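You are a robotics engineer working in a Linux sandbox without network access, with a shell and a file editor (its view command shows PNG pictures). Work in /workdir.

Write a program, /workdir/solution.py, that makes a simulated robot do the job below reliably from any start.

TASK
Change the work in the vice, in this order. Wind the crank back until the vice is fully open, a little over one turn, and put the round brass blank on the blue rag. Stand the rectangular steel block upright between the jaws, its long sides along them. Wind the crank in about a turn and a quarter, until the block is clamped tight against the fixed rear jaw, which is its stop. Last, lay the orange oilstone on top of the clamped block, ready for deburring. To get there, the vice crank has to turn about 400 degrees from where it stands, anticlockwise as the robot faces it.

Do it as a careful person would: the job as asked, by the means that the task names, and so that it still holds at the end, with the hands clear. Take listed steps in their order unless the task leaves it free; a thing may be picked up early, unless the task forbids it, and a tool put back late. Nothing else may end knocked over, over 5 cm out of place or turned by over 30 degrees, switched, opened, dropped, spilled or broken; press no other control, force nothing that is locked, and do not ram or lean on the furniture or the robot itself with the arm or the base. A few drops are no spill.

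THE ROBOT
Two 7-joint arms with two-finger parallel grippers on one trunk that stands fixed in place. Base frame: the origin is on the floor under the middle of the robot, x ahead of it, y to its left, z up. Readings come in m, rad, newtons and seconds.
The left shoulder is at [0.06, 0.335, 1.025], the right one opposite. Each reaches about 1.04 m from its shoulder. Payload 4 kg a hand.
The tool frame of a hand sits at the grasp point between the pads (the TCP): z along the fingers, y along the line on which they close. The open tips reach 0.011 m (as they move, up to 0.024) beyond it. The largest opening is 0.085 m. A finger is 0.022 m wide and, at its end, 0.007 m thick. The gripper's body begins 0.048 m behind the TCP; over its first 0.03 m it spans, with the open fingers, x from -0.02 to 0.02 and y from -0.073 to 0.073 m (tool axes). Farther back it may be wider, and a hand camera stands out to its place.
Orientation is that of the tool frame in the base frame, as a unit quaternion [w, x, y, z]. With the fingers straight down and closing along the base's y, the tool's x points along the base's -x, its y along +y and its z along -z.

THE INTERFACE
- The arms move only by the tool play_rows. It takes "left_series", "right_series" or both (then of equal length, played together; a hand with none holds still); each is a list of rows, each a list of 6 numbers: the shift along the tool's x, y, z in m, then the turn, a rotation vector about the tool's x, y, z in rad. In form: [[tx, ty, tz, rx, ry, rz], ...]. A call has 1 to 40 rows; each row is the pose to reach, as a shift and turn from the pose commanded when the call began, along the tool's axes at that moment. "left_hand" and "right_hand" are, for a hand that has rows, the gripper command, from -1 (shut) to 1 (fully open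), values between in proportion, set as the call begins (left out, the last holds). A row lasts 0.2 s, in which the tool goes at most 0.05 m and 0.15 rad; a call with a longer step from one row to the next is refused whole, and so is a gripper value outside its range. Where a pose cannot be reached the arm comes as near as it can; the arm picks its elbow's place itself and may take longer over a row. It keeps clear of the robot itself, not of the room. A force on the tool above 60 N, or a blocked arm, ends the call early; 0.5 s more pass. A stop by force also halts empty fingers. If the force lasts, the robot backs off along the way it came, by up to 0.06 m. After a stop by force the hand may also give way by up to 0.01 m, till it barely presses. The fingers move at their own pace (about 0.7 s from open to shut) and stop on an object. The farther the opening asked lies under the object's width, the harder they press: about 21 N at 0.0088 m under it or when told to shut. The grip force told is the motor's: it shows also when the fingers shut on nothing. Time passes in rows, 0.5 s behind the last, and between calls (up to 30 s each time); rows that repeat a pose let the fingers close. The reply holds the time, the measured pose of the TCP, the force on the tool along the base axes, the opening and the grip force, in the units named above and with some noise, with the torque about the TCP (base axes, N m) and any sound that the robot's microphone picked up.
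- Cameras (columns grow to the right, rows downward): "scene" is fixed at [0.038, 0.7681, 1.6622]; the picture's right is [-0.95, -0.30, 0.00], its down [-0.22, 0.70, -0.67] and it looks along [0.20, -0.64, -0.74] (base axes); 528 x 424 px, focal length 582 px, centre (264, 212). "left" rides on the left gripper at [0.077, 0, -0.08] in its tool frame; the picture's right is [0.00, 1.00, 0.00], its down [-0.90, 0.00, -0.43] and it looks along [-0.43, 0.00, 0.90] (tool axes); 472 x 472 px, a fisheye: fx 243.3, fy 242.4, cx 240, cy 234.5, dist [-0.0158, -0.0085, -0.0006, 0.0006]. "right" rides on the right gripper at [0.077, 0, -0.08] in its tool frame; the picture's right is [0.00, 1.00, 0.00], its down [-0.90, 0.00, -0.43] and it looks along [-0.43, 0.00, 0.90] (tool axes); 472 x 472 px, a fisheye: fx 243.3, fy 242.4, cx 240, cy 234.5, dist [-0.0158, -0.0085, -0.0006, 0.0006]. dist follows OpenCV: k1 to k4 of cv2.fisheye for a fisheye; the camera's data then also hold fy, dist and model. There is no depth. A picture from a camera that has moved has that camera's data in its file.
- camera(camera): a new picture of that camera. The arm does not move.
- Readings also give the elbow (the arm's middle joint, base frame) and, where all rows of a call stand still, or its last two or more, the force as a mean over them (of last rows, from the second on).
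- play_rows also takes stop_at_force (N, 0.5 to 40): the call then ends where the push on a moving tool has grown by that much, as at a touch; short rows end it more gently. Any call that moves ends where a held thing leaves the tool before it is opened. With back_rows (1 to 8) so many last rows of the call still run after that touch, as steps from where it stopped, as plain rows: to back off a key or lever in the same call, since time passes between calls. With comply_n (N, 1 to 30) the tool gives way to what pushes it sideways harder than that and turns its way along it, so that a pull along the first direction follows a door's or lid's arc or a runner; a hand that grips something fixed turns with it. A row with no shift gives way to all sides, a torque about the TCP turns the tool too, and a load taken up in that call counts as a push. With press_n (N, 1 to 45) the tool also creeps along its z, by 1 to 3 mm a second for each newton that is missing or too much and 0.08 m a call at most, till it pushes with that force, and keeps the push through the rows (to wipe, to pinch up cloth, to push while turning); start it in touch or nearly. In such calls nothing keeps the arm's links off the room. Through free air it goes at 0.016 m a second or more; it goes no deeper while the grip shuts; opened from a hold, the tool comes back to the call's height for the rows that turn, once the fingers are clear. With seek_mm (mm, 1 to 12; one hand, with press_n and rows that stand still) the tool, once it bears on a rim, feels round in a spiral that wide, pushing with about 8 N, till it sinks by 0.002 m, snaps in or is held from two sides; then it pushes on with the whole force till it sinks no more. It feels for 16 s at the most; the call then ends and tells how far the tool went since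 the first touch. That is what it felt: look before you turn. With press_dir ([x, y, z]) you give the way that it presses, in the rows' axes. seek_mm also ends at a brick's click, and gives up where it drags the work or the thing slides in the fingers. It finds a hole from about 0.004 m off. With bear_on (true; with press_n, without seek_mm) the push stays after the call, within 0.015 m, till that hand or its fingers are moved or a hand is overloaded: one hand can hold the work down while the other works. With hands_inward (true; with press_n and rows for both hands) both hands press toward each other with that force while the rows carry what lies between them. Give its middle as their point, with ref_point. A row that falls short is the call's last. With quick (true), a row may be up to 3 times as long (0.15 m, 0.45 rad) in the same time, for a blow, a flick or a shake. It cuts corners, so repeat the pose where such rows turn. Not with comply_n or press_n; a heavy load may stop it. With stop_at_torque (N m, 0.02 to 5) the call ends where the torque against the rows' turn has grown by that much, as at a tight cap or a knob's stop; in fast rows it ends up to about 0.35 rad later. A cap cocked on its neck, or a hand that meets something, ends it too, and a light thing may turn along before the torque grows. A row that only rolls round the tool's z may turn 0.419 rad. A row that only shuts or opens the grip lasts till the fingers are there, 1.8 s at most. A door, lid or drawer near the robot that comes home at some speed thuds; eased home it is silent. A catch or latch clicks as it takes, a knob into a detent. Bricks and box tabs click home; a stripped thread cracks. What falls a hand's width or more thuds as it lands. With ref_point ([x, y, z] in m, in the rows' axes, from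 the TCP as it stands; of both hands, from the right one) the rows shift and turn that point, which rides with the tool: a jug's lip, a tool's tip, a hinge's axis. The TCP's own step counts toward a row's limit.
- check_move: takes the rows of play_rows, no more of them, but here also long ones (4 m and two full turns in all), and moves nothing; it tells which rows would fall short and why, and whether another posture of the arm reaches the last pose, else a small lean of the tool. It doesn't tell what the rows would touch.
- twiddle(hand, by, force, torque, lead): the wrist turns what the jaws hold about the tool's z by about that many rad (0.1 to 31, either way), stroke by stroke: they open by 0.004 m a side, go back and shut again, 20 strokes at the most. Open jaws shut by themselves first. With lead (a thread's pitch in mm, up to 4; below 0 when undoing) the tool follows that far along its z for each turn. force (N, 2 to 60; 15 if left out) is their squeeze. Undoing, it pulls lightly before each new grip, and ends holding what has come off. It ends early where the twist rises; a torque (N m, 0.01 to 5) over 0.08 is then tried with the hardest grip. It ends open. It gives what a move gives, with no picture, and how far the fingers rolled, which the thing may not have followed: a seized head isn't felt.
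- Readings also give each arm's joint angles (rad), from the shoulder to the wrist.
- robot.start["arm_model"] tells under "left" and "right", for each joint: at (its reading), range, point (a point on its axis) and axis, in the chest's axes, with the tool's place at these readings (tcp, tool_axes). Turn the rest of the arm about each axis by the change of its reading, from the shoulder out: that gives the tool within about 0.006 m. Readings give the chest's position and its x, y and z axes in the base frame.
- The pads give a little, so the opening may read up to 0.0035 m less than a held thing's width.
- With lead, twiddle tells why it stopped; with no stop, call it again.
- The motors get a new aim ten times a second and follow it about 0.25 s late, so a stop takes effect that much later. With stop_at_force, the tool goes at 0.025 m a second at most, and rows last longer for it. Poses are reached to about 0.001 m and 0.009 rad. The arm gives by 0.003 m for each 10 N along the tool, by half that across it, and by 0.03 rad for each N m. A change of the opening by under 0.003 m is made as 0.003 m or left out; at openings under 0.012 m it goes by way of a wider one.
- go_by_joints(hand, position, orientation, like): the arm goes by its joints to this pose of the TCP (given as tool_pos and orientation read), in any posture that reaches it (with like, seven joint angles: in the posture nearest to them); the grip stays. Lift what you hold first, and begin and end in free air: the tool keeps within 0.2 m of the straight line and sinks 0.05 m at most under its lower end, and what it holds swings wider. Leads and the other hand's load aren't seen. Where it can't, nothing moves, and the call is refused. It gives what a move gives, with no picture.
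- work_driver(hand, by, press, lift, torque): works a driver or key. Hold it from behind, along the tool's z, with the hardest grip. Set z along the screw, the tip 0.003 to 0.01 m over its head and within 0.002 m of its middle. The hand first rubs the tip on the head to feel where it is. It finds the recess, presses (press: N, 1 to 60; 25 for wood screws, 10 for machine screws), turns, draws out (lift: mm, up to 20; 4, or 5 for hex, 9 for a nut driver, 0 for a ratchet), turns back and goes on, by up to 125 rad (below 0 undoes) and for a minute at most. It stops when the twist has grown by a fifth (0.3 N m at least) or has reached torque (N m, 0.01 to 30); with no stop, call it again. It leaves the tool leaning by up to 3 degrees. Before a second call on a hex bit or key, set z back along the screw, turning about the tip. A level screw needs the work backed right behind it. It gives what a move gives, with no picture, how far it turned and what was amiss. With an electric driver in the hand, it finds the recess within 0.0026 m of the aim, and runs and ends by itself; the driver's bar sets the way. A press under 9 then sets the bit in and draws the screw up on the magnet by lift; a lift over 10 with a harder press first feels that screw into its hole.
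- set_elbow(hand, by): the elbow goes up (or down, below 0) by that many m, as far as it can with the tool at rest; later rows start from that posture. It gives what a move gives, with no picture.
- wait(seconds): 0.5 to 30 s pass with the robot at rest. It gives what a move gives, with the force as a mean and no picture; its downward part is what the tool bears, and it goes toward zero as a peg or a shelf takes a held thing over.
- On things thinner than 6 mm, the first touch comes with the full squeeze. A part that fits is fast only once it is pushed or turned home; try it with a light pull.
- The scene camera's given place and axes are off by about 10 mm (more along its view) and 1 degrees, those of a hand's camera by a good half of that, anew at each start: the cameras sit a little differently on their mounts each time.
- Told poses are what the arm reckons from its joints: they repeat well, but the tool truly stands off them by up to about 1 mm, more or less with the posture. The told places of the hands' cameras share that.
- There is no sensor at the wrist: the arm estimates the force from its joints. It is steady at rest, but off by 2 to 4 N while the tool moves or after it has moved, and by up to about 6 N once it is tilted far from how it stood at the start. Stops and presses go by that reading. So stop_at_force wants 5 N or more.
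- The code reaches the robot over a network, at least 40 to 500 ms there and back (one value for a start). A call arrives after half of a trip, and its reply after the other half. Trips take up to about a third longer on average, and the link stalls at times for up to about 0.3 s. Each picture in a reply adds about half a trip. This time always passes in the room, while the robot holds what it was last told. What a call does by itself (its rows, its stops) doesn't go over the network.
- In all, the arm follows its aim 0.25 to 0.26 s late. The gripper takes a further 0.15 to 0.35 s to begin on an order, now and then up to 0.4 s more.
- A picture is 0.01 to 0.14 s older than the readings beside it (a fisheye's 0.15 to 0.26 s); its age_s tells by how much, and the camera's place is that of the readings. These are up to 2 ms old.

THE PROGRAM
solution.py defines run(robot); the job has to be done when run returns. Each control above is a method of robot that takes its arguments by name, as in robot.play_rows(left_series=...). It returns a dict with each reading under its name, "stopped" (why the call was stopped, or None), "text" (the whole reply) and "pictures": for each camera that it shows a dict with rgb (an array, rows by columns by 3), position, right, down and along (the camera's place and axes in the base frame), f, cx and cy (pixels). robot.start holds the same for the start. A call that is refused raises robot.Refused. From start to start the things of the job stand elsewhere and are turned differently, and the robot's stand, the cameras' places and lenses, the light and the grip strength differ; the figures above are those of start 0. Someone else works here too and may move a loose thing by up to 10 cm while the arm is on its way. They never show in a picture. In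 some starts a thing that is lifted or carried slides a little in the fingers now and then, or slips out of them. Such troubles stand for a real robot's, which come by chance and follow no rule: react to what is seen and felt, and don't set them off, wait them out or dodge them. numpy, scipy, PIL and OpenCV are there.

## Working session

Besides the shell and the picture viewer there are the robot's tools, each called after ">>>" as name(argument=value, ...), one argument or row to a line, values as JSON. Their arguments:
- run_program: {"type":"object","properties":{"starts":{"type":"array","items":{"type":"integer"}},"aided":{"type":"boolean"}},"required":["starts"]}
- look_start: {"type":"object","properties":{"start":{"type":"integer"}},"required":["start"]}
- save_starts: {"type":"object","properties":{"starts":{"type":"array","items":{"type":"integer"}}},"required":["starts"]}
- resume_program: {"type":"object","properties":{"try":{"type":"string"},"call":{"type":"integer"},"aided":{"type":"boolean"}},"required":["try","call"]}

Start 0 reads:
clock: 0.0
left_tool_pos: [0.3636, 0.5028, 1.125]
left_orientation: [0.0, 0.002, 1.0, 0.0]
left_wrist_force: [0.0, 0.0, 0.0]
left_wrist_torque: [0.0, 0.0, 0.0]
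left_finger_gap: 0.0852
left_grip_force: 0.1
left_joint angles: [-0.068, 0.079, 0.503, 1.531, -0.037, 1.541, -2.567]
left_elbow: [0.0961, 0.3389, 1.444]
right_tool_pos: [0.376, 0.0146, 1.1257]
right_orientation: [0.0, 0.001, 1.0, 0.002]
right_wrist_force: [0.0, 0.0, 0.0]
right_wrist_torque: [0.0, 0.0, 0.0]
right_finger_gap: 0.0852
right_grip_force: 0.1
right_joint angles: [0.813, 0.374, -0.019, 1.14, 0.005, 1.627, 2.309]
right_elbow: [0.1691, -0.2232, 1.417]
chest position: [-0.0, -0.0, 1.0247]
chest axes: [[1.0, 0.0, 0.0], [0.0, 1.0, 0.0], [0.0, 0.0, 1.0]]
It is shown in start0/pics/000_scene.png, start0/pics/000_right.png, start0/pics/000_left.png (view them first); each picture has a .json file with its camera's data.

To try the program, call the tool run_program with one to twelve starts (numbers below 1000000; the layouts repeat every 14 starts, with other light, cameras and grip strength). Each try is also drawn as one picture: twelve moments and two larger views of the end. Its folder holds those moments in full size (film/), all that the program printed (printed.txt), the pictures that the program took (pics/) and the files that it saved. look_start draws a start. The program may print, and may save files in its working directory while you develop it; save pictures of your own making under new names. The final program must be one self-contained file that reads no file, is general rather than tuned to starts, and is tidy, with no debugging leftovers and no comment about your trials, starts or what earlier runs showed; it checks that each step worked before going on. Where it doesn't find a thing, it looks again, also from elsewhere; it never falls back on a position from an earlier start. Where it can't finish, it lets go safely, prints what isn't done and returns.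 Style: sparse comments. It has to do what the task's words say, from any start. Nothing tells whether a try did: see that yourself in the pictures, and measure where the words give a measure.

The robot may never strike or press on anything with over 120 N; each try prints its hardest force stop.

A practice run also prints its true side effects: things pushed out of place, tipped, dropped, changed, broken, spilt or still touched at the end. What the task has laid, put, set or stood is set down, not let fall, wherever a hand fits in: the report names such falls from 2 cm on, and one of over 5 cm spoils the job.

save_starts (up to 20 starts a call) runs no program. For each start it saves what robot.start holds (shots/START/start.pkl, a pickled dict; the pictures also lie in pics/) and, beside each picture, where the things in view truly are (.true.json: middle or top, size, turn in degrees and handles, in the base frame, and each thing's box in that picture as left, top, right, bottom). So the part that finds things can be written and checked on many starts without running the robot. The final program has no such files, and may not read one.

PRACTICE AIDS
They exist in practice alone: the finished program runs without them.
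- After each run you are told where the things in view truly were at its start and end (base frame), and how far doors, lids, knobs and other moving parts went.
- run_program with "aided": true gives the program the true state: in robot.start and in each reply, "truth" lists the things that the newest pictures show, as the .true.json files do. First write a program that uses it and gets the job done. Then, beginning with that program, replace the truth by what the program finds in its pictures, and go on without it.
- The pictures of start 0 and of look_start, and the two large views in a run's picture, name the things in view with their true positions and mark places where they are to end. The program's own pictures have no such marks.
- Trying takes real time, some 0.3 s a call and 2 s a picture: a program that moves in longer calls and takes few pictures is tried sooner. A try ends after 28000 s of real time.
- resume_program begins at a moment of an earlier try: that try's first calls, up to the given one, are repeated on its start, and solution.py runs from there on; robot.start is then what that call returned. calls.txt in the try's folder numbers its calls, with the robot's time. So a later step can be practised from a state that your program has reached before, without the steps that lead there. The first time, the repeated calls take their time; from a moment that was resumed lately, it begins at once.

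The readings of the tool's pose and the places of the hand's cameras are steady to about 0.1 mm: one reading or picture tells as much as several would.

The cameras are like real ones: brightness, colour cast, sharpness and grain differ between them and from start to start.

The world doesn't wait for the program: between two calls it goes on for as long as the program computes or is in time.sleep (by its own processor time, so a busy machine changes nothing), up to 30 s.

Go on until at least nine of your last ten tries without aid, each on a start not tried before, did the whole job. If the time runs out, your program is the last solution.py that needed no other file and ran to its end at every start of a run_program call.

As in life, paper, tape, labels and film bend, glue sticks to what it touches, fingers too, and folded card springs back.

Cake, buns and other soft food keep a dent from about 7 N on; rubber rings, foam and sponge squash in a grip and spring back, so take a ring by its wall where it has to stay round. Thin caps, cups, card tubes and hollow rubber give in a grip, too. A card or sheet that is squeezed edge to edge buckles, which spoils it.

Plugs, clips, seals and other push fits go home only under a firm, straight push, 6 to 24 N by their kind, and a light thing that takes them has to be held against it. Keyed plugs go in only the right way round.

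```bash
cd /workdir && ls -laR . | head -50 && cat start0/pics/*.json
```

```text
.:
total 16
drwxr-xr-x  4 agent agent 4096 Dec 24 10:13 .
drwxr-xr-x 22 root  root  4096 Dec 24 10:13 ..
drwxr-xr-x  2 agent agent 4096 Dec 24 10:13 pics
drwxr-xr-x  3 agent agent 4096 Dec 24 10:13 start0

./pics:
total 8
drwxr-xr-x 2 agent agent 4096 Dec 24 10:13 .
drwxr-xr-x 4 agent agent 4096 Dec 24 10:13 ..

./start0:
total 12
drwxr-xr-x 3 agent agent 4096 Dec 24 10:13 .
drwxr-xr-x 4 agent agent 4096 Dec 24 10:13 ..
drwxr-xr-x 2 agent agent 4096 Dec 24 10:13 pics

./start0/pics:
total 960
drwxr-xr-x 2 agent agent   4096 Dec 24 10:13 .
drwxr-xr-x 3 agent agent   4096 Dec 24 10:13 ..
-rw-r--r-- 1 agent agent    274 Jan  1  1970 000_left.json
-rw-r--r-- 1 agent agent 342946 Jan  1  1970 000_left.png
-rw-r--r-- 1 agent agent    273 Jan  1  1970 000_right.json
-rw-r--r-- 1 agent agent 317161 Jan  1  1970 000_right.png
-rw-r--r-- 1 agent agent    197 Jan  1  1970 000_scene.json
-rw-r--r-- 1 agent agent 295398 Jan  1  1970 000_scene.png
{"position": [0.2874, 0.5025, 1.2053], "right": [0.0047, 1.0, 0.0005], "down": [0.9031, -0.0045, 0.4294], "along": [0.4294, -0.0015, -0.9031], "f": 243.3, "cx": 240.0, "cy": 234.5, "fy": 242.4, "dist": [-0.0158, -0.0085, -0.0006, 0.0006], "model": "fisheye", "age_s": 0.186}{"position": [0.2983, 0.0134, 1.2064], "right": [0.0036, 1.0, 0.0033], "down": [0.9028, -0.0046, 0.4301], "along": [0.4301, 0.0015, -0.9028], "f": 243.3, "cx": 240.0, "cy": 234.5, "fy": 242.4, "dist": [-0.0158, -0.0085, -0.0006, 0.0006], "model": "fisheye", "age_s": 0.216}{"position": [0.038, 0.7681, 1.6622], "right": [-0.9528, -0.3035, 0.0], "down": [-0.2243, 0.7041, -0.6738], "along": [0.2045, -0.642, -0.7389], "f": 582.5, "cx": 264.0, "cy": 212.0, "age_s": 0.026}
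```

View /workdir/start0/pics/000_scene.png

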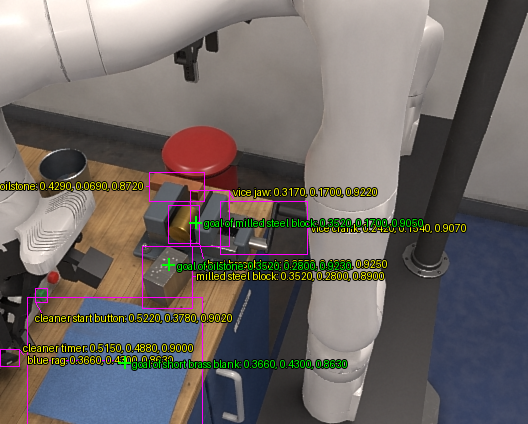

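View /workdir/start0/pics/000_right.png

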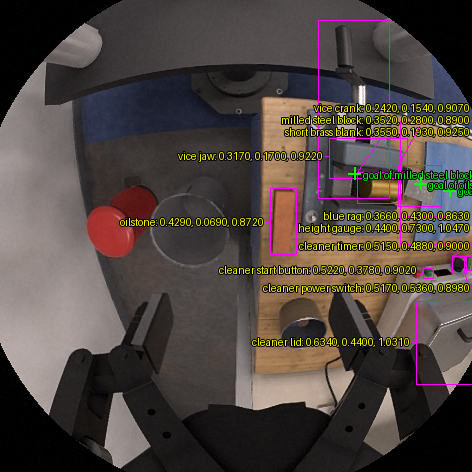

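View /workdir/start0/pics/000_left.png

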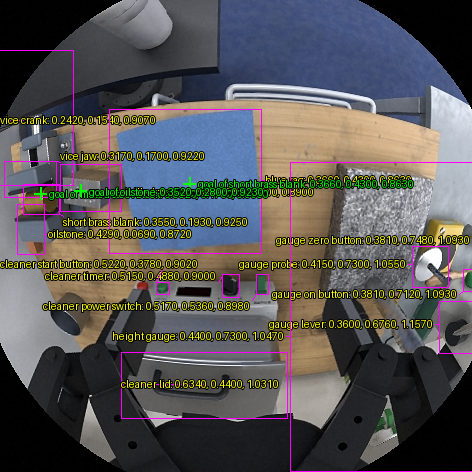

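>>> save_starts(
  starts=[0,1,2,3,4,5,6,7,8,9,10,11,12,13],
)

```text
shots/0: start.pkl, pics/000_scene.true.json, pics/000_right.true.json, pics/000_left.true.json
shots/1: start.pkl, pics/000_scene.true.json, pics/000_right.true.json, pics/000_left.true.json
shots/2: start.pkl, pics/000_scene.true.json, pics/000_right.true.json, pics/000_left.true.json
shots/3: start.pkl, pics/000_scene.true.json, pics/000_right.true.json, pics/000_left.true.json
shots/4: start.pkl, pics/000_scene.true.json, pics/000_right.true.json, pics/000_left.true.json
shots/5: start.pkl, pics/000_scene.true.json, pics/000_right.true.json, pics/000_left.true.json
shots/6: start.pkl, pics/000_scene.true.json, pics/000_right.true.json, pics/000_left.true.json
shots/7: start.pkl, pics/000_scene.true.json, pics/000_right.true.json, pics/000_left.true.json
shots/8: start.pkl, pics/000_scene.true.json, pics/000_right.true.json, pics/000_left.true.json
shots/9: start.pkl, pics/000_scene.true.json, pics/000_right.true.json, pics/000_left.true.json
shots/10: start.pkl, pics/000_scene.true.json, pics/000_right.true.json, pics/000_left.true.json
shots/11: start.pkl, pics/000_scene.true.json, pics/000_right.true.json, pics/000_left.true.json
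shots/12: start.pkl, pics/000_scene.true.json, pics/000_right.true.json, pics/000_left.true.json
shots/13: start.pkl, pics/000_scene.true.json, pics/000_right.true.json, pics/000_left.true.json
```

```bash
cd /workdir && ls shots/0 shots/0/pics && cat shots/0/pics/000_right.true.json && python3 -c "
import pickle
d=pickle.load(open('shots/0/start.pkl','rb'))
for k,v in d.items():
    if k=='pictures':
        for kk,vv in v.items(): print(kk,{a:(b if a!='rgb' else b.shape) for a,b in vv.items()})
    else: print(k,v)
"; nproc; free -g; python3 -V; pip list 2>/dev/null
```

```text
shots/0:
pics
start.pkl

shots/0/pics:
000_left.json
000_left.png
000_left.true.json
000_right.json
000_right.png
000_right.true.json
000_scene.json
000_scene.png
000_scene.true.json
{"time_s": 0.0, "things": [{"name": "vice crank", "centre": [0.242, 0.154, 0.907], "handles": [[0.18, 0.128, 0.939]], "moves": "turns", "axis": [1.0, 0.0, 0.0], "pivot": [0.246, 0.17, 0.888], "now": 399.6, "shut_open": [0.0, 3312.0], "box": [318, 20, 389, 198]}, {"name": "short brass blank", "centre": [0.355, 0.193, 0.925], "size": [0.04, 0.04, 0.05], "yaw": 180.0, "tilt": 90, "foot_top_z": [0.901, 0.948], "box": [357, 172, 403, 203]}, {"name": "blue rag", "centre": [0.366, 0.43, 0.863], "corners": [[0.475, 0.341, 0.864], [0.458, 0.536, 0.863], [0.259, 0.521, 0.863], [0.279, 0.323, 0.866]], "top_z": 0.871, "own_corners": [[0.259, 0.521, 0.863], [0.279, 0.323, 0.866], [0.475, 0.341, 0.864], [0.458, 0.536, 0.863]], "lies_open": 1.0, "box": [400, 121, 490, 244]}, {"name": "milled steel block", "centre": [0.352, 0.28, 0.89], "size": [0.07, 0.04, 0.06], "yaw": 79.0, "tilt": 0, "foot_top_z": [0.86, 0.92], "box": [398, 165, 441, 206]}, {"name": "vice jaws", "top": [0.352, 0.17, 0.905], "size": [0.08, 0.046], "yaw": -90.0},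 {"name": "oilstone", "centre": [0.429, 0.069, 0.872], "size": [0.1, 0.028, 0.024], "yaw": 0.0, "tilt": 0, "foot_top_z": [0.86, 0.884], "box": [270, 188, 296, 254]}, {"name": "gauge lever", "centre": [0.36, 0.676, 1.157], "handles": [[0.332, 0.671, 1.176]], "moves": "turns", "axis": [0.0, -1.0, 0.0], "pivot": [0.415, 0.689, 1.12], "now": 0.0, "shut_open": [0.0, 70.0]}, {"name": "gauge on button", "centre": [0.381, 0.712, 1.093], "handles": [[0.376, 0.712, 1.093]], "moves": "slides", "axis": [1.0, 0.0, 0.0], "now": -0.0, "shut_open": [0.0, 0.004]}, {"name": "gauge probe", "centre": [0.415, 0.73, 1.055], "moves": "slides", "axis": [0.0, 0.0, -1.0], "now": 0.0, "shut_open": [0.0, 0.105]}, {"name": "gauge zero button", "centre": [0.381, 0.748, 1.093], "handles": [[0.376, 0.748, 1.093]], "moves": "slides", "axis": [1.0, 0.0, 0.0], "now": -0.0, "shut_open": [0.0, 0.004]}, {"name": "vice jaw", "centre": [0.317, 0.17, 0.922], "moves": "slides", "axis": [1.0, 0.0, 0.0], "now": 0.0056, "shut_open": [-0.002, 0.046], "box": [329, 138, 407, 178]}, {"name": "cleaner timer", "centre": [0.515, 0.488, 0.9], "handles": [[0.509, 0.488, 0.9]], "moves": "turns", "axis": [1.0, 0.0, 0.0], "pivot": [0.528, 0.488, 0.9], "now": -45.0, "shut_open": [-45.0, 45.0], "box": [452, 256, 466, 273]}, {"name": "cleaner power switch", "centre": [0.517, 0.536, 0.898], "handles": [[0.508, 0.536, 0.894]], "moves": "turns", "axis": [0.0, 1.0, 0.0], "pivot": [0.528, 0.536, 0.902], "now": -22.0, "shut_open": [-22.0, 22.0], "box": [464, 256, 471, 270]}, {"name": "cleaner lid", "centre": [0.634, 0.44, 1.031], "handles": [[0.565, 0.44, 1.065]], "moves": "turns", "axis": [0.0, 1.0, 0.0], "pivot": [0.744, 0.44, 1.03], "now": -0.0, "shut_open": [0.0, 104.0], "box": [416, 301, 501, 384]}, {"name": "height gauge", "centre":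 [0.44, 0.73, 1.047], "size": [0.17, 0.22, 0.375], "yaw": -90.0, "tilt": 0, "foot_top_z": [0.86, 1.235], "box": [473, 180, 505, 281]}, {"name": "cleaner start button", "centre": [0.522, 0.378, 0.902], "handles": [[0.516, 0.378, 0.902]], "moves": "slides", "axis": [1.0, 0.0, 0.0], "now": -0.0, "shut_open": [0.0, 0.004], "box": [423, 268, 433, 278]}]}stopped None
text clock: 0.0
left_tool_pos: [0.3636, 0.5028, 1.125]
left_orientation: [0.0, 0.002, 1.0, 0.0]
left_wrist_force: [0.0, 0.0, 0.0]
left_wrist_torque: [0.0, 0.0, 0.0]
left_finger_gap: 0.0852
left_grip_force: 0.1
left_joint angles: [-0.068, 0.079, 0.503, 1.531, -0.037, 1.541, -2.567]
left_elbow: [0.0961, 0.3389, 1.444]
right_tool_pos: [0.376, 0.0146, 1.1257]
right_orientation: [0.0, 0.001, 1.0, 0.002]
right_wrist_force: [0.0, 0.0, 0.0]
right_wrist_torque: [0.0, 0.0, 0.0]
right_finger_gap: 0.0852
right_grip_force: 0.1
right_joint angles: [0.813, 0.374, -0.019, 1.14, 0.005, 1.627, 2.309]
right_elbow: [0.1691, -0.2232, 1.417]
chest position: [-0.0, -0.0, 1.0247]
chest axes: [[1.0, 0.0, 0.0], [0.0, 1.0, 0.0], [0.0, 0.0, 1.0]]
clock 0.0
left_tool_pos [0.3636, 0.5028, 1.125]
left_orientation [0.0, 0.002, 1.0, 0.0]
left_wrist_force [0.0, 0.0, 0.0]
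left_wrist_torque [0.0, 0.0, 0.0]
left_finger_gap 0.0852
left_grip_force 0.1
left_joint angles [-0.068, 0.079, 0.503, 1.531, -0.037, 1.541, -2.567]
left_elbow [0.0961, 0.3389, 1.444]
right_tool_pos [0.376, 0.0146, 1.1257]
right_orientation [0.0, 0.001, 1.0, 0.002]
right_wrist_force [0.0, 0.0, 0.0]
right_wrist_torque [0.0, 0.0, 0.0]
right_finger_gap 0.0852
right_grip_force 0.1
right_joint angles [0.813, 0.374, -0.019, 1.14, 0.005, 1.627, 2.309]
right_elbow [0.1691, -0.2232, 1.417]
chest position [-0.0, -0.0, 1.0247]
chest axes [[1.0, 0.0, 0.0], [0.0, 1.0, 0.0], [0.0, 0.0, 1.0]]
scene {'position': array([0.038 , 0.7681, 1.6622]), 'right': array([-0.9528, -0.3035,  0.    ]), 'down': array([-0.2243,  0.7041, -0.6738]), 'along': array([ 0.2045, -0.642 , -0.7389]), 'f': 582.5, 'cx': 264.0, 'cy': 212.0, 'age_s': 0.026, 'rgb': (424, 528, 3)}
right {'position': array([0.2983, 0.0134, 1.2064]), 'right': array([0.0036, 1.    , 0.0033]), 'down': array([ 0.9028, -0.0046,  0.4301]), 'along': array([ 0.4301,  0.0015, -0.9028]), 'f': 243.3, 'cx': 240.0, 'cy': 234.5, 'fy': 242.4, 'dist': array([-0.0158, -0.0085, -0.0006,  0.0006]), 'model': 'fisheye', 'age_s': 0.216, 'rgb': (472, 472, 3)}
left {'position': array([0.2874, 0.5025, 1.2053]), 'right': array([4.7e-03, 1.0e+00, 5.0e-04]), 'down': array([ 0.9031, -0.0045,  0.4294]), 'along': array([ 0.4294, -0.0015, -0.9031]), 'f': 243.3, 'cx': 240.0, 'cy': 234.5, 'fy': 242.4, 'dist': array([-0.0158, -0.0085, -0.0006,  0.0006]), 'model': 'fisheye', 'age_s': 0.186, 'rgb': (472, 472, 3)}
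arm_model {'left': {'at': [-0.06789, 0.07889, 0.503, 1.53135, -0.03735, 1.54165, -2.56773], 'range': [[-3.05433, 3.05433], [-2.19911, 2.19911], [-3.05433, 3.05433], [0.03491, 2.53073], [-3.05433, 3.05433], [-2.04204, 2.04204], [-3.05433, 3.05433]], 'point': [[0.06, 0.33, -0.1284], [0.0596, 0.3354, 0.0], [0.0757, 0.3428, 0.2097], [0.0957, 0.3386, 0.4192], [0.2744, 0.4458, 0.4128], [0.3636, 0.5029, 0.4097], [0.3636, 0.5028, 0.2422]], 'axis': [[0.0, 0.0, -1.0], [-0.0678, 0.9977, 0.0], [0.0786, 0.0053, 0.9969], [-0.5389, 0.8415, 0.038], [0.8411, 0.54, -0.0296], [-0.5402, 0.8415, 0.0006], [-0.0007, 0.0003, -1.0]], 'slides': [False, False, False, False, False, False, False], 'tcp': [0.3635, 0.5028, 0.1002], 'tool_axes': [[-1.0, 0.0032, 0.0007], [0.0032, 1.0, 0.0003], [-0.0007, 0.0003, -1.0]]}, 'right': {'at': [0.81263, 0.3728, -0.01937, 1.13953, 0.00524, 1.62717, 2.30942], 'range': [[-3.05433, 3.05433], [-2.19911, 2.19911], [-3.05433, 3.05433], [0.03491, 2.53073], [-3.05433, 3.05433], [-2.04204, 2.04204], [-3.05433, 3.05433]], 'point': [[0.06, -0.33, -0.1284], [0.0639, -0.3337, 0.0], [0.1212, -0.2824, 0.1959], [0.1692, -0.2225, 0.3919], [0.3049, -0.0646, 0.4042], [0.3761, 0.0135, 0.4104], [0.376, 0.0141, 0.2429]], 'axis': [[0.0, 0.0, 1.0], [-0.7261, 0.6876, 0.0], [-0.2504, -0.2644, -0.9313], [-0.7384, 0.6744, 0.007], [-0.6735, -0.7368, -0.0586], [-0.7382, 0.6746, 0.0017], [-0.0002, -0.0028, 1.0]], 'slides': [False, False, False, False, False, False, False], 'tcp': [0.376, 0.0145, 0.1009], 'tool_axes': [[-1.0, 0.0018, -0.0002], [0.0018, 1.0, 0.0028], [0.0002, 0.0028, -1.0]]}}
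2
               total        used        free      shared  buff/cache   available
Mem:               3           0           3           0           0           3
Swap:              0           0           0
Python 3.13.15
```

```bash
cd /workdir && python3 -c "
import json,glob
for s in range(14):
    th={}
    for c in ['scene','right','left']:
        for t in json.load(open(f'shots/{s}/pics/000_{c}.true.json'))['things']:
            th[t['name']]=t
    print('---',s, sorted(th))
    for n,t in th.items():
        if any(w in n for w in ['vice','blank','rag','block','oilstone']):
            print('  ',{k:v for k,v in t.items() if k not in('box','own_corners','moves')})
import pickle
for s in range(14):
    d=pickle.load(open(f'shots/{s}/start.pkl','rb'))
    print(s,d['left_tool_pos'],d['right_tool_pos'],d['chest position'],d['chest axes'],d['pictures']['scene']['position'],d['pictures']['scene']['along'])
"
python3 -c "
import numpy,scipy,cv2,PIL; print(numpy.__version__,scipy.__version__,cv2.__version__,PIL.__version__)
import matplotlib"
```

```text
--- 0 ['blue rag', 'cleaner lid', 'cleaner power switch', 'cleaner start button', 'cleaner timer', 'gauge lever', 'gauge on button', 'gauge probe', 'gauge zero button', 'height gauge', 'milled steel block', 'oilstone', 'short brass blank', 'vice crank', 'vice jaw', 'vice jaws']
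   {'name': 'vice crank', 'centre': [0.242, 0.154, 0.907], 'handles': [[0.18, 0.128, 0.939]], 'axis': [1.0, 0.0, 0.0], 'pivot': [0.246, 0.17, 0.888], 'now': 399.6, 'shut_open': [0.0, 3312.0]}
   {'name': 'short brass blank', 'centre': [0.355, 0.193, 0.925], 'size': [0.04, 0.04, 0.05], 'yaw': 180.0, 'tilt': 90, 'foot_top_z': [0.901, 0.948]}
   {'name': 'blue rag', 'centre': [0.366, 0.43, 0.863], 'corners': [[0.475, 0.341, 0.864], [0.458, 0.536, 0.863], [0.259, 0.521, 0.863], [0.279, 0.323, 0.866]], 'top_z': 0.871, 'lies_open': 1.0}
   {'name': 'milled steel block', 'centre': [0.352, 0.28, 0.89], 'size': [0.07, 0.04, 0.06], 'yaw': 79.0, 'tilt': 0, 'foot_top_z': [0.86, 0.92]}
   {'name': 'vice jaws', 'top': [0.352, 0.17, 0.905], 'size': [0.08, 0.046], 'yaw': -90.0}
   {'name': 'oilstone', 'centre': [0.429, 0.069, 0.872], 'size': [0.1, 0.028, 0.024], 'yaw': 0.0, 'tilt': 0, 'foot_top_z': [0.86, 0.884]}
   {'name': 'vice jaw', 'centre': [0.317, 0.17, 0.922], 'axis': [1.0, 0.0, 0.0], 'now': 0.0056, 'shut_open': [-0.002, 0.046]}
--- 1 ['blue rag', 'cleaner power switch', 'cleaner start button', 'cleaner stop button', 'cleaner timer', 'emergency stop', 'gauge lever', 'milled steel block', 'oilstone', 'scrap tin', 'short brass blank', 'vice crank', 'vice jaw', 'vice jaws']
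   {'name': 'vice crank', 'centre': [0.351, -0.062, 0.907], 'handles': [[0.288, -0.037, 0.939]], 'axis': [0.71, -0.71, 0.0], 'pivot': [0.365, -0.054, 0.888], 'now': 399.6, 'shut_open': [0.0, 3312.0]}
   {'name': 'short brass blank', 'centre': [0.458, -0.114, 0.925], 'size': [0.04, 0.04, 0.05], 'yaw': 135.0, 'tilt': 90, 'foot_top_z': [0.901, 0.948]}
   {'name': 'blue rag', 'centre': [0.634, 0.045, 0.863], 'corners': [[0.647, -0.095, 0.864], [0.774, 0.055, 0.863], [0.622, 0.185, 0.863], [0.497, 0.031, 0.866]], 'top_z': 0.871, 'lies_open': 1.0}
   {'name': 'milled steel block', 'centre': [0.623, -0.223, 0.89], 'size': [0.07, 0.04, 0.06], 'yaw': 34.0, 'tilt': 0, 'foot_top_z': [0.86, 0.92]}
   {'name': 'vice jaws', 'top': [0.44, -0.129, 0.905], 'size': [0.08, 0.046], 'yaw': -135.0}
   {'name': 'oilstone', 'centre': [0.525, -0.061, 0.872], 'size': [0.1, 0.028, 0.024], 'yaw': 124.0, 'tilt': 0, 'foot_top_z': [0.86, 0.884]}
   {'name': 'vice jaw', 'centre': [0.415, -0.104, 0.922], 'axis': [0.71, -0.71, 0.0], 'now': 0.0056, 'shut_open': [-0.002, 0.046]}
--- 2 ['blue rag', 'cleaner lid', 'cleaner power switch', 'cleaner start button', 'cleaner stop button', 'cleaner timer', 'emergency stop', 'gauge lever', 'milled steel block', 'oilstone', 'scrap tin', 'short brass blank', 'steel offcut', 'vice crank', 'vice jaw', 'vice jaws']
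   {'name': 'vice crank', 'centre': [0.316, -0.027, 0.907], 'handles': [[0.253, -0.001, 0.939]], 'axis': [0.71, -0.71, 0.0], 'pivot': [0.33, -0.018, 0.888], 'now': 399.6, 'shut_open': [0.0, 3312.0]}
   {'name': 'short brass blank', 'centre': [0.423, -0.079, 0.925], 'size': [0.04, 0.04, 0.05], 'yaw': 135.0, 'tilt': 90, 'foot_top_z': [0.901, 0.948]}
   {'name': 'blue rag', 'centre': [0.598, 0.081, 0.863], 'corners': [[0.612, -0.059, 0.864], [0.738, 0.091, 0.863], [0.587, 0.221, 0.863], [0.461, 0.066, 0.866]], 'top_z': 0.871, 'lies_open': 1.0}
   {'name': 'milled steel block', 'centre': [0.591, -0.177, 0.89], 'size': [0.07, 0.04, 0.06], 'yaw': -33.0, 'tilt': 0, 'foot_top_z': [0.86, 0.92]}
   {'name': 'vice jaws', 'top': [0.404, -0.093, 0.905], 'size': [0.08, 0.046], 'yaw': -135.0}
   {'name': 'oilstone', 'centre': [0.434, -0.248, 0.872], 'size': [0.1, 0.028, 0.024], 'yaw': -40.0, 'tilt': 0, 'foot_top_z': [0.86, 0.884]}
   {'name': 'vice jaw', 'centre': [0.38, -0.069, 0.922], 'axis': [0.71, -0.71, 0.0], 'now': 0.0056, 'shut_open': [-0.002, 0.046]}
--- 3 ['blue rag', 'cleaner start button', 'cleaner stop button', 'gauge lever', 'milled steel block', 'oilstone', 'short brass blank', 'vice crank', 'vice jaw', 'vice jaws']
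   {'name': 'vice crank', 'centre': [0.316, -0.027, 0.907], 'handles': [[0.253, -0.001, 0.939]], 'axis': [0.71, -0.71, 0.0], 'pivot': [0.33, -0.018, 0.888], 'now': 399.6, 'shut_open': [0.0, 3312.0]}
   {'name': 'short brass blank', 'centre': [0.423, -0.079, 0.925], 'size': [0.04, 0.04, 0.05], 'yaw': 135.0, 'tilt': 90, 'foot_top_z': [0.901, 0.948]}
   {'name': 'blue rag', 'centre': [0.598, 0.081, 0.863], 'corners': [[0.612, -0.059, 0.864], [0.738, 0.091, 0.863], [0.587, 0.221, 0.863], [0.461, 0.066, 0.866]], 'top_z': 0.871, 'lies_open': 1.0}
   {'name': 'milled steel block', 'centre': [0.611, -0.229, 0.89], 'size': [0.07, 0.04, 0.06], 'yaw': -106.0, 'tilt': 0, 'foot_top_z': [0.86, 0.92]}
   {'name': 'vice jaws', 'top': [0.404, -0.093, 0.905], 'size': [0.08, 0.046], 'yaw': -135.0}
   {'name': 'oilstone', 'centre': [0.654, -0.408, 0.872], 'size': [0.1, 0.028, 0.024], 'yaw': 60.0, 'tilt': 0, 'foot_top_z': [0.86, 0.884]}
   {'name': 'vice jaw', 'centre': [0.38, -0.069, 0.922], 'axis': [0.71, -0.71, 0.0], 'now': 0.0056, 'shut_open': [-0.002, 0.046]}
--- 4 ['blue rag', 'cleaner lid', 'cleaner power switch', 'cleaner start button', 'cleaner stop button', 'cleaner timer', 'gauge lever', 'gauge on button', 'gauge probe', 'gauge zero button', 'milled steel block', 'oilstone', 'short brass blank', 'vice crank', 'vice jaw', 'vice jaws']
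   {'name': 'vice crank', 'centre': [0.392, -0.146, 0.907], 'handles': [[0.33, -0.172, 0.939]], 'axis': [1.0, 0.0, 0.0], 'pivot': [0.396, -0.13, 0.888], 'now': 399.6, 'shut_open': [0.0, 3312.0]}
   {'name': 'short brass blank', 'centre': [0.505, -0.107, 0.925], 'size': [0.04, 0.04, 0.05], 'yaw': 180.0, 'tilt': 90, 'foot_top_z': [0.901, 0.948]}
   {'name': 'blue rag', 'centre': [0.516, 0.13, 0.863], 'corners': [[0.625, 0.04, 0.864], [0.608, 0.236, 0.863], [0.409, 0.221, 0.863], [0.429, 0.023, 0.866]], 'top_z': 0.871, 'lies_open': 1.0}
   {'name': 'milled steel block', 'centre': [0.67, -0.035, 0.89], 'size': [0.07, 0.04, 0.06], 'yaw': -60.0, 'tilt': 0, 'foot_top_z': [0.86, 0.92]}
   {'name': 'vice jaws', 'top': [0.502, -0.13, 0.905], 'size': [0.08, 0.046], 'yaw': -90.0}
   {'name': 'oilstone', 'centre': [0.669, -0.145, 0.872], 'size': [0.1, 0.028, 0.024], 'yaw': 15.0, 'tilt': 0, 'foot_top_z': [0.86, 0.884]}
   {'name': 'vice jaw', 'centre': [0.467, -0.13, 0.922], 'axis': [1.0, 0.0, 0.0], 'now': 0.0056, 'shut_open': [-0.002, 0.046]}
--- 5 ['blue rag', 'cleaner start button', 'cleaner stop button', 'cleaner timer', 'gauge lever', 'milled steel block', 'oilstone', 'scrap tin', 'short brass blank', 'steel offcut', 'vice crank', 'vice jaw', 'vice jaws']
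   {'name': 'vice crank', 'centre': [0.386, -0.027, 0.907], 'handles': [[0.324, -0.001, 0.939]], 'axis': [0.71, -0.71, 0.0], 'pivot': [0.4, -0.018, 0.888], 'now': 399.6, 'shut_open': [0.0, 3312.0]}
   {'name': 'short brass blank', 'centre': [0.494, -0.079, 0.925], 'size': [0.04, 0.04, 0.05], 'yaw': 135.0, 'tilt': 90, 'foot_top_z': [0.901, 0.948]}
   {'name': 'blue rag', 'centre': [0.669, 0.08, 0.863], 'corners': [[0.682, -0.059, 0.864], [0.809, 0.091, 0.863], [0.657, 0.221, 0.863], [0.532, 0.066, 0.866]], 'top_z': 0.871, 'lies_open': 1.0}
   {'name': 'milled steel block', 'centre': [0.668, -0.182, 0.89], 'size': [0.07, 0.04, 0.06], 'yaw': 112.0, 'tilt': 0, 'foot_top_z': [0.86, 0.92]}
   {'name': 'vice jaws', 'top': [0.475, -0.093, 0.905], 'size': [0.08, 0.046], 'yaw': -135.0}
   {'name': 'oilstone', 'centre': [0.616, -0.121, 0.872], 'size': [0.1, 0.028, 0.024], 'yaw': -130.0, 'tilt': 0, 'foot_top_z': [0.86, 0.884]}
   {'name': 'vice jaw', 'centre': [0.451, -0.069, 0.922], 'axis': [0.71, -0.71, 0.0], 'now': 0.0056, 'shut_open': [-0.002, 0.046]}
--- 6 ['blue rag', 'milled steel block', 'oilstone', 'short brass blank', 'vice crank', 'vice jaw', 'vice jaws']
   {'name': 'vice crank', 'centre': [0.351, -0.063, 0.907], 'handles': [[0.288, -0.037, 0.939]], 'axis': [0.71, -0.71, 0.0], 'pivot': [0.365, -0.054, 0.888], 'now': 399.6, 'shut_open': [0.0, 3312.0]}
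   {'name': 'short brass blank', 'centre': [0.458, -0.114, 0.925], 'size': [0.04, 0.04, 0.05], 'yaw': 135.0, 'tilt': 90, 'foot_top_z': [0.901, 0.948]}
   {'name': 'blue rag', 'centre': [0.634, 0.045, 0.863], 'corners': [[0.647, -0.095, 0.864], [0.774, 0.055, 0.863], [0.622, 0.185, 0.863], [0.497, 0.031, 0.866]], 'top_z': 0.871, 'lies_open': 1.0}
   {'name': 'milled steel block', 'centre': [0.617, -0.163, 0.89], 'size': [0.07, 0.04, 0.06], 'yaw': -63.0, 'tilt': 0, 'foot_top_z': [0.86, 0.92]}
   {'name': 'vice jaws', 'top': [0.44, -0.129, 0.905], 'size': [0.08, 0.046], 'yaw': -135.0}
   {'name': 'oilstone', 'centre': [0.541, -0.296, 0.872], 'size': [0.1, 0.028, 0.024], 'yaw': -114.0, 'tilt': 0, 'foot_top_z': [0.86, 0.884]}
   {'name': 'vice jaw', 'centre': [0.415, -0.104, 0.922], 'axis': [0.71, -0.71, 0.0], 'now': 0.0056, 'shut_open': [-0.002, 0.046]}
--- 7 ['blue rag', 'cleaner lid', 'cleaner power switch', 'cleaner start button', 'cleaner stop button', 'cleaner timer', 'gauge lever', 'gauge on button', 'milled steel block', 'oilstone', 'short brass blank', 'vice crank', 'vice jaw', 'vice jaws']
   {'name': 'vice crank', 'centre': [0.292, 0.254, 0.907], 'handles': [[0.23, 0.228, 0.939]], 'axis': [1.0, 0.0, 0.0], 'pivot': [0.296, 0.27, 0.888], 'now': 399.6, 'shut_open': [0.0, 3312.0]}
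   {'name': 'short brass blank', 'centre': [0.405, 0.293, 0.925], 'size': [0.04, 0.04, 0.05], 'yaw': 180.0, 'tilt': 90, 'foot_top_z': [0.901, 0.948]}
   {'name': 'blue rag', 'centre': [0.416, 0.53, 0.863], 'corners': [[0.525, 0.44, 0.864], [0.508, 0.636, 0.863], [0.309, 0.621, 0.863], [0.329, 0.423, 0.866]], 'top_z': 0.871, 'lies_open': 1.0}
   {'name': 'milled steel block', 'centre': [0.608, 0.338, 0.89], 'size': [0.07, 0.04, 0.06], 'yaw': 88.0, 'tilt': 0, 'foot_top_z': [0.86, 0.92]}
   {'name': 'vice jaws', 'top': [0.402, 0.27, 0.905], 'size': [0.08, 0.046], 'yaw': -90.0}
   {'name': 'oilstone', 'centre': [0.602, 0.206, 0.872], 'size': [0.1, 0.028, 0.024], 'yaw': 92.0, 'tilt': 0, 'foot_top_z': [0.86, 0.884]}
   {'name': 'vice jaw', 'centre': [0.367, 0.27, 0.922], 'axis': [1.0, 0.0, 0.0], 'now': 0.0056, 'shut_open': [-0.002, 0.046]}
--- 8 ['blue rag', 'cleaner lid', 'cleaner power switch', 'cleaner start button', 'cleaner stop button', 'cleaner timer', 'gauge lever', 'gauge on button', 'gauge probe', 'gauge zero button', 'height gauge', 'milled steel block', 'oilstone', 'short brass blank', 'vice crank', 'vice jaws']
   {'name': 'vice crank', 'centre': [0.292, 0.154, 0.907], 'handles': [[0.23, 0.128, 0.939]], 'axis': [1.0, 0.0, 0.0], 'pivot': [0.296, 0.17, 0.888], 'now': 399.6, 'shut_open': [0.0, 3312.0]}
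   {'name': 'short brass blank', 'centre': [0.405, 0.193, 0.925], 'size': [0.04, 0.04, 0.05], 'yaw': 180.0, 'tilt': 90, 'foot_top_z': [0.901, 0.948]}
   {'name': 'blue rag', 'centre': [0.416, 0.43, 0.863], 'corners': [[0.525, 0.34, 0.864], [0.508, 0.536, 0.863], [0.309, 0.521, 0.863], [0.329, 0.323, 0.866]], 'top_z': 0.871, 'lies_open': 1.0}
   {'name': 'milled steel block', 'centre': [0.586, 0.251, 0.89], 'size': [0.07, 0.04, 0.06], 'yaw': -96.0, 'tilt': 0, 'foot_top_z': [0.86, 0.92]}
   {'name': 'vice jaws', 'top': [0.402, 0.17, 0.905], 'size': [0.08, 0.046], 'yaw': -90.0}
   {'name': 'oilstone', 'centre': [0.551, 0.076, 0.872], 'size': [0.1, 0.028, 0.024], 'yaw': 54.0, 'tilt': 0, 'foot_top_z': [0.86, 0.884]}
--- 9 ['blue rag', 'cleaner power switch', 'cleaner start button', 'cleaner stop button', 'cleaner timer', 'gauge lever', 'gauge on button', 'milled steel block', 'oilstone', 'scrap tin', 'short brass blank', 'steel offcut', 'vice crank', 'vice jaw', 'vice jaws']
   {'name': 'vice crank', 'centre': [0.316, -0.027, 0.907], 'handles': [[0.253, -0.001, 0.939]], 'axis': [0.71, -0.71, 0.0], 'pivot': [0.33, -0.018, 0.888], 'now': 399.6, 'shut_open': [0.0, 3312.0]}
   {'name': 'short brass blank', 'centre': [0.423, -0.079, 0.925], 'size': [0.04, 0.04, 0.05], 'yaw': 135.0, 'tilt': 90, 'foot_top_z': [0.901, 0.948]}
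   {'name': 'blue rag', 'centre': [0.598, 0.081, 0.863], 'corners': [[0.612, -0.059, 0.864], [0.738, 0.091, 0.863], [0.587, 0.221, 0.863], [0.461, 0.066, 0.866]], 'top_z': 0.871, 'lies_open': 1.0}
   {'name': 'milled steel block', 'centre': [0.528, -0.148, 0.89], 'size': [0.07, 0.04, 0.06], 'yaw': 140.0, 'tilt': 0, 'foot_top_z': [0.86, 0.92]}
   {'name': 'vice jaws', 'top': [0.404, -0.093, 0.905], 'size': [0.08, 0.046], 'yaw': -135.0}
   {'name': 'oilstone', 'centre': [0.418, -0.251, 0.872], 'size': [0.1, 0.028, 0.024], 'yaw': 115.0, 'tilt': 0, 'foot_top_z': [0.86, 0.884]}
   {'name': 'vice jaw', 'centre': [0.38, -0.069, 0.922], 'axis': [0.71, -0.71, 0.0], 'now': 0.0056, 'shut_open': [-0.002, 0.046]}
--- 10 ['blue rag', 'cleaner start button', 'cleaner stop button', 'emergency stop', 'gauge lever', 'milled steel block', 'oilstone', 'open button', 'scrap tin', 'short brass blank', 'shut button', 'steel offcut', 'vice crank', 'vice jaw', 'vice jaws']
   {'name': 'vice crank', 'centre': [0.316, -0.027, 0.907], 'handles': [[0.253, -0.001, 0.939]], 'axis': [0.71, -0.71, 0.0], 'pivot': [0.33, -0.018, 0.888], 'now': 399.6, 'shut_open': [0.0, 3312.0]}
   {'name': 'short brass blank', 'centre': [0.423, -0.079, 0.925], 'size': [0.04, 0.04, 0.05], 'yaw': 135.0, 'tilt': 90, 'foot_top_z': [0.901, 0.948]}
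   {'name': 'blue rag', 'centre': [0.598, 0.08, 0.863], 'corners': [[0.612, -0.059, 0.864], [0.738, 0.091, 0.863], [0.587, 0.221, 0.863], [0.461, 0.066, 0.866]], 'top_z': 0.871, 'lies_open': 1.0}
   {'name': 'milled steel block', 'centre': [0.614, -0.173, 0.89], 'size': [0.07, 0.04, 0.06], 'yaw': 151.0, 'tilt': 0, 'foot_top_z': [0.86, 0.92]}
   {'name': 'vice jaws', 'top': [0.404, -0.093, 0.905], 'size': [0.08, 0.046], 'yaw': -135.0}
   {'name': 'oilstone', 'centre': [0.608, -0.419, 0.872], 'size': [0.1, 0.028, 0.024], 'yaw': 60.0, 'tilt': 0, 'foot_top_z': [0.86, 0.884]}
   {'name': 'vice jaw', 'centre': [0.38, -0.069, 0.922], 'axis': [0.71, -0.71, 0.0], 'now': 0.0056, 'shut_open': [-0.002, 0.046]}
--- 11 ['blue rag', 'cleaner lid', 'cleaner power switch', 'cleaner start button', 'cleaner stop button', 'cleaner timer', 'gauge lever', 'gauge on button', 'gauge probe', 'gauge zero button', 'milled steel block', 'oilstone', 'short brass blank', 'vice crank', 'vice jaw', 'vice jaws']
   {'name': 'vice crank', 'centre': [0.242, -0.196, 0.907], 'handles': [[0.18, -0.222, 0.939]], 'axis': [1.0, 0.0, 0.0], 'pivot': [0.246, -0.18, 0.888], 'now': 399.6, 'shut_open': [0.0, 3312.0]}
   {'name': 'short brass blank', 'centre': [0.355, -0.157, 0.925], 'size': [0.04, 0.04, 0.05], 'yaw': 180.0, 'tilt': 90, 'foot_top_z': [0.901, 0.948]}
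   {'name': 'blue rag', 'centre': [0.366, 0.08, 0.863], 'corners': [[0.475, -0.01, 0.864], [0.458, 0.186, 0.863], [0.259, 0.171, 0.863], [0.279, -0.027, 0.866]], 'top_z': 0.871, 'lies_open': 1.0}
   {'name': 'milled steel block', 'centre': [0.503, -0.092, 0.89], 'size': [0.07, 0.04, 0.06], 'yaw': -54.0, 'tilt': 0, 'foot_top_z': [0.86, 0.92]}
   {'name': 'vice jaws', 'top': [0.352, -0.18, 0.905], 'size': [0.08, 0.046], 'yaw': -90.0}
   {'name': 'oilstone', 'centre': [0.557, -0.243, 0.872], 'size': [0.1, 0.028, 0.024], 'yaw': 89.0, 'tilt': 0, 'foot_top_z': [0.86, 0.884]}
   {'name': 'vice jaw', 'centre': [0.317, -0.18, 0.922], 'axis': [1.0, 0.0, 0.0], 'now': 0.0056, 'shut_open': [-0.002, 0.046]}
--- 12 ['blue rag', 'cleaner lid', 'cleaner power switch', 'cleaner start button', 'cleaner stop button', 'cleaner timer', 'gauge lever', 'gauge on button', 'gauge probe', 'gauge zero button', 'milled steel block', 'oilstone', 'short brass blank', 'vice crank', 'vice jaw', 'vice jaws']
   {'name': 'vice crank', 'centre': [0.292, 0.254, 0.907], 'handles': [[0.23, 0.228, 0.939]], 'axis': [1.0, 0.0, 0.0], 'pivot': [0.296, 0.27, 0.888], 'now': 399.6, 'shut_open': [0.0, 3312.0]}
   {'name': 'short brass blank', 'centre': [0.405, 0.293, 0.925], 'size': [0.04, 0.04, 0.05], 'yaw': 180.0, 'tilt': 90, 'foot_top_z': [0.901, 0.948]}
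   {'name': 'blue rag', 'centre': [0.416, 0.53, 0.863], 'corners': [[0.525, 0.441, 0.864], [0.508, 0.636, 0.863], [0.309, 0.621, 0.863], [0.329, 0.423, 0.866]], 'top_z': 0.871, 'lies_open': 1.0}
   {'name': 'milled steel block', 'centre': [0.542, 0.324, 0.89], 'size': [0.07, 0.04, 0.06], 'yaw': -127.0, 'tilt': 0, 'foot_top_z': [0.86, 0.92]}
   {'name': 'vice jaws', 'top': [0.402, 0.27, 0.905], 'size': [0.08, 0.046], 'yaw': -90.0}
   {'name': 'oilstone', 'centre': [0.697, 0.363, 0.872], 'size': [0.1, 0.028, 0.024], 'yaw': -42.0, 'tilt': 0, 'foot_top_z': [0.86, 0.884]}
   {'name': 'vice jaw', 'centre': [0.367, 0.27, 0.922], 'axis': [1.0, 0.0, 0.0], 'now': 0.0056, 'shut_open': [-0.002, 0.046]}
--- 13 ['blue rag', 'milled steel block', 'oilstone', 'short brass blank', 'vice crank', 'vice jaw', 'vice jaws']
   {'name': 'vice crank', 'centre': [0.457, 0.044, 0.907], 'handles': [[0.395, 0.069, 0.939]], 'axis': [0.71, -0.71, 0.0], 'pivot': [0.471, 0.052, 0.888], 'now': 399.6, 'shut_open': [0.0, 3312.0]}
   {'name': 'short brass blank', 'centre': [0.564, -0.008, 0.925], 'size': [0.04, 0.04, 0.05], 'yaw': 135.0, 'tilt': 90, 'foot_top_z': [0.901, 0.948]}
   {'name': 'blue rag', 'centre': [0.74, 0.151, 0.863], 'corners': [[0.753, 0.011, 0.864], [0.88, 0.161, 0.863], [0.728, 0.292, 0.863], [0.603, 0.137, 0.866]], 'top_z': 0.871, 'lies_open': 1.0}
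   {'name': 'milled steel block', 'centre': [0.751, -0.138, 0.89], 'size': [0.07, 0.04, 0.06], 'yaw': -171.0, 'tilt': 0, 'foot_top_z': [0.86, 0.92]}
   {'name': 'vice jaws', 'top': [0.546, -0.023, 0.905], 'size': [0.08, 0.046], 'yaw': -135.0}
   {'name': 'oilstone', 'centre': [0.632, -0.131, 0.872], 'size': [0.1, 0.028, 0.024], 'yaw': 79.0, 'tilt': 0, 'foot_top_z': [0.86, 0.884]}
   {'name': 'vice jaw', 'centre': [0.521, 0.002, 0.922], 'axis': [0.71, -0.71, 0.0], 'now': 0.0056, 'shut_open': [-0.002, 0.046]}
0 [0.3636, 0.5028, 1.125] [0.376, 0.0146, 1.1257] [-0.0, -0.0, 1.0247] [[1.0, 0.0, 0.0], [0.0, 1.0, 0.0], [0.0, 0.0, 1.0]] [0.038  0.7681 1.6622] [ 0.2045 -0.642  -0.7389]
1 [0.4493, 0.0978, 1.1249] [0.3332, -0.1744, 1.186] [0.0001, 0.0, 1.0246] [[1.0, 0.0002, 0.0], [-0.0002, 1.0, 0.0], [0.0, 0.0, 1.0]] [0.2615 0.9132 1.7187] [ 0.0798 -0.8239 -0.5611]
2 [0.4394, 0.136, 1.1256] [0.315, -0.2059, 1.2083] [-0.0, -0.0002, 1.0247] [[1.0, 0.0002, 0.0], [-0.0002, 1.0, 0.0], [0.0, 0.0, 1.0]] [ 0.5131 -0.9309  1.7369] [-0.143   0.7621 -0.6314]
3 [0.3734, 0.0514, 1.2102] [0.2927, -0.2365, 1.2356] [0.0001, -0.0, 1.0247] [[1.0, 0.0002, 0.0], [-0.0002, 1.0, 0.0], [0.0, 0.0, 1.0]] [0.8018 0.3175 1.7891] [-0.4315 -0.4007 -0.8082]
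4 [0.3667, 0.0855, 1.1726] [0.3705, -0.2728, 1.1945] [0.0002, -0.0001, 1.0248] [[1.0, -0.0002, 0.0], [0.0002, 1.0, 0.0], [0.0, 0.0, 1.0]] [ 0.6568 -0.6332  1.586 ] [-0.2865  0.6716 -0.6833]
5 [0.444, 0.1201, 1.1254] [0.3753, -0.2649, 1.1569] [0.0002, -0.0, 1.0248] [[1.0, 0.0, 0.0], [0.0, 1.0, 0.0], [0.0, 0.0, 1.0]] [0.9643 0.3419 1.5746] [-0.5881 -0.4443 -0.6758]
6 [0.3738, 0.0488, 1.2056] [0.3048, -0.2206, 1.2238] [0.0001, 0.0002, 1.0247] [[1.0, 0.0, 0.0], [0.0, 1.0, 0.0], [0.0, 0.0, 1.0]] [ 0.4178 -0.6411  1.6131] [-0.0497  0.6645 -0.7457]
7 [0.3468, 0.4182, 1.2106] [0.3748, 0.0298, 1.2321] [0.0, 0.0, 1.0247] [[1.0, -0.0002, 0.0], [0.0002, 1.0, 0.0], [0.0, 0.0, 1.0]] [ 0.682  -0.3127  1.465 ] [-0.4387  0.7048 -0.5575]
8 [0.3755, 0.5018, 1.1259] [0.376, -0.0054, 1.2431] [-0.0001, 0.0, 1.0246] [[1.0, -0.0002, 0.0], [0.0002, 1.0, 0.0], [0.0, 0.0, 1.0]] [ 1.1248 -0.3968  1.6356] [-0.6768  0.4902 -0.5493]
9 [0.4357, 0.1476, 1.1255] [0.3849, -0.2514, 1.1591] [0.0001, 0.0, 1.0249] [[1.0, 0.0002, 0.0], [-0.0002, 1.0, 0.0], [0.0, 0.0, 1.0]] [-0.0815 -0.3425  1.6357] [ 0.5074  0.4579 -0.73  ]
10 [0.3714, 0.056, 1.2019] [0.3519, -0.296, 1.2051] [0.0001, 0.0, 1.0249] [[1.0, 0.0, 0.0], [0.0, 1.0, 0.0], [0.0, 0.0, 1.0]] [ 0.2005 -0.8279  1.4923] [ 0.2639  0.7891 -0.5547]
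11 [0.3754, 0.0149, 1.2477] [0.3391, -0.3115, 1.1886] [-0.0001, -0.0, 1.0248] [[1.0, -0.0002, 0.0], [0.0002, 1.0, 0.0], [0.0, 0.0, 1.0]] [-0.2994 -0.4222  1.6167] [ 0.6702  0.4187 -0.6128]
12 [0.3732, 0.5031, 1.1472] [0.3754, 0.0154, 1.1254] [-0.0001, 0.0001, 1.0249] [[1.0, 0.0, 0.0], [0.0, 1.0, 0.0], [0.0, 0.0, 1.0]] [ 0.7417 -0.3379  1.5169] [-0.4482  0.7112 -0.5415]
13 [0.3543, 0.1279, 1.1493] [0.3508, -0.1352, 1.1551] [-0.0001, 0.0, 1.0247] [[1.0, 0.0002, 0.0], [-0.0002, 1.0, 0.0], [0.0, 0.0, 1.0]] [0.7698 0.6913 1.4678] [-0.3326 -0.761  -0.557 ]
2.3.5 1.16.1 4.12.0 12.3.0Traceback (most recent call last):
  File "<string>", line 3, in <module>
    import matplotlib
ModuleNotFoundError: No module named 'matplotlib'
```

```bash
cd /workdir && mkdir -p dev && python3 -c "
import cv2,numpy as np
for c in ['scene','right','left']:
    ims=[cv2.imread(f'shots/{s}/pics/000_{c}.png') for s in range(14)]
    ims=[cv2.resize(i,(480,480 if c!='scene' else 386)) for i in ims]
    for s,i in enumerate(ims): cv2.putText(i,str(s),(5,25),0,0.9,(0,255,255),2)
    ims+= [np.zeros_like(ims[0])]*2
    cv2.imwrite(f'dev/all_{c}.png',np.vstack([np.hstack(ims[r*4:r*4+4]) for r in range(4)]))
"
```

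```text
(no output)
```

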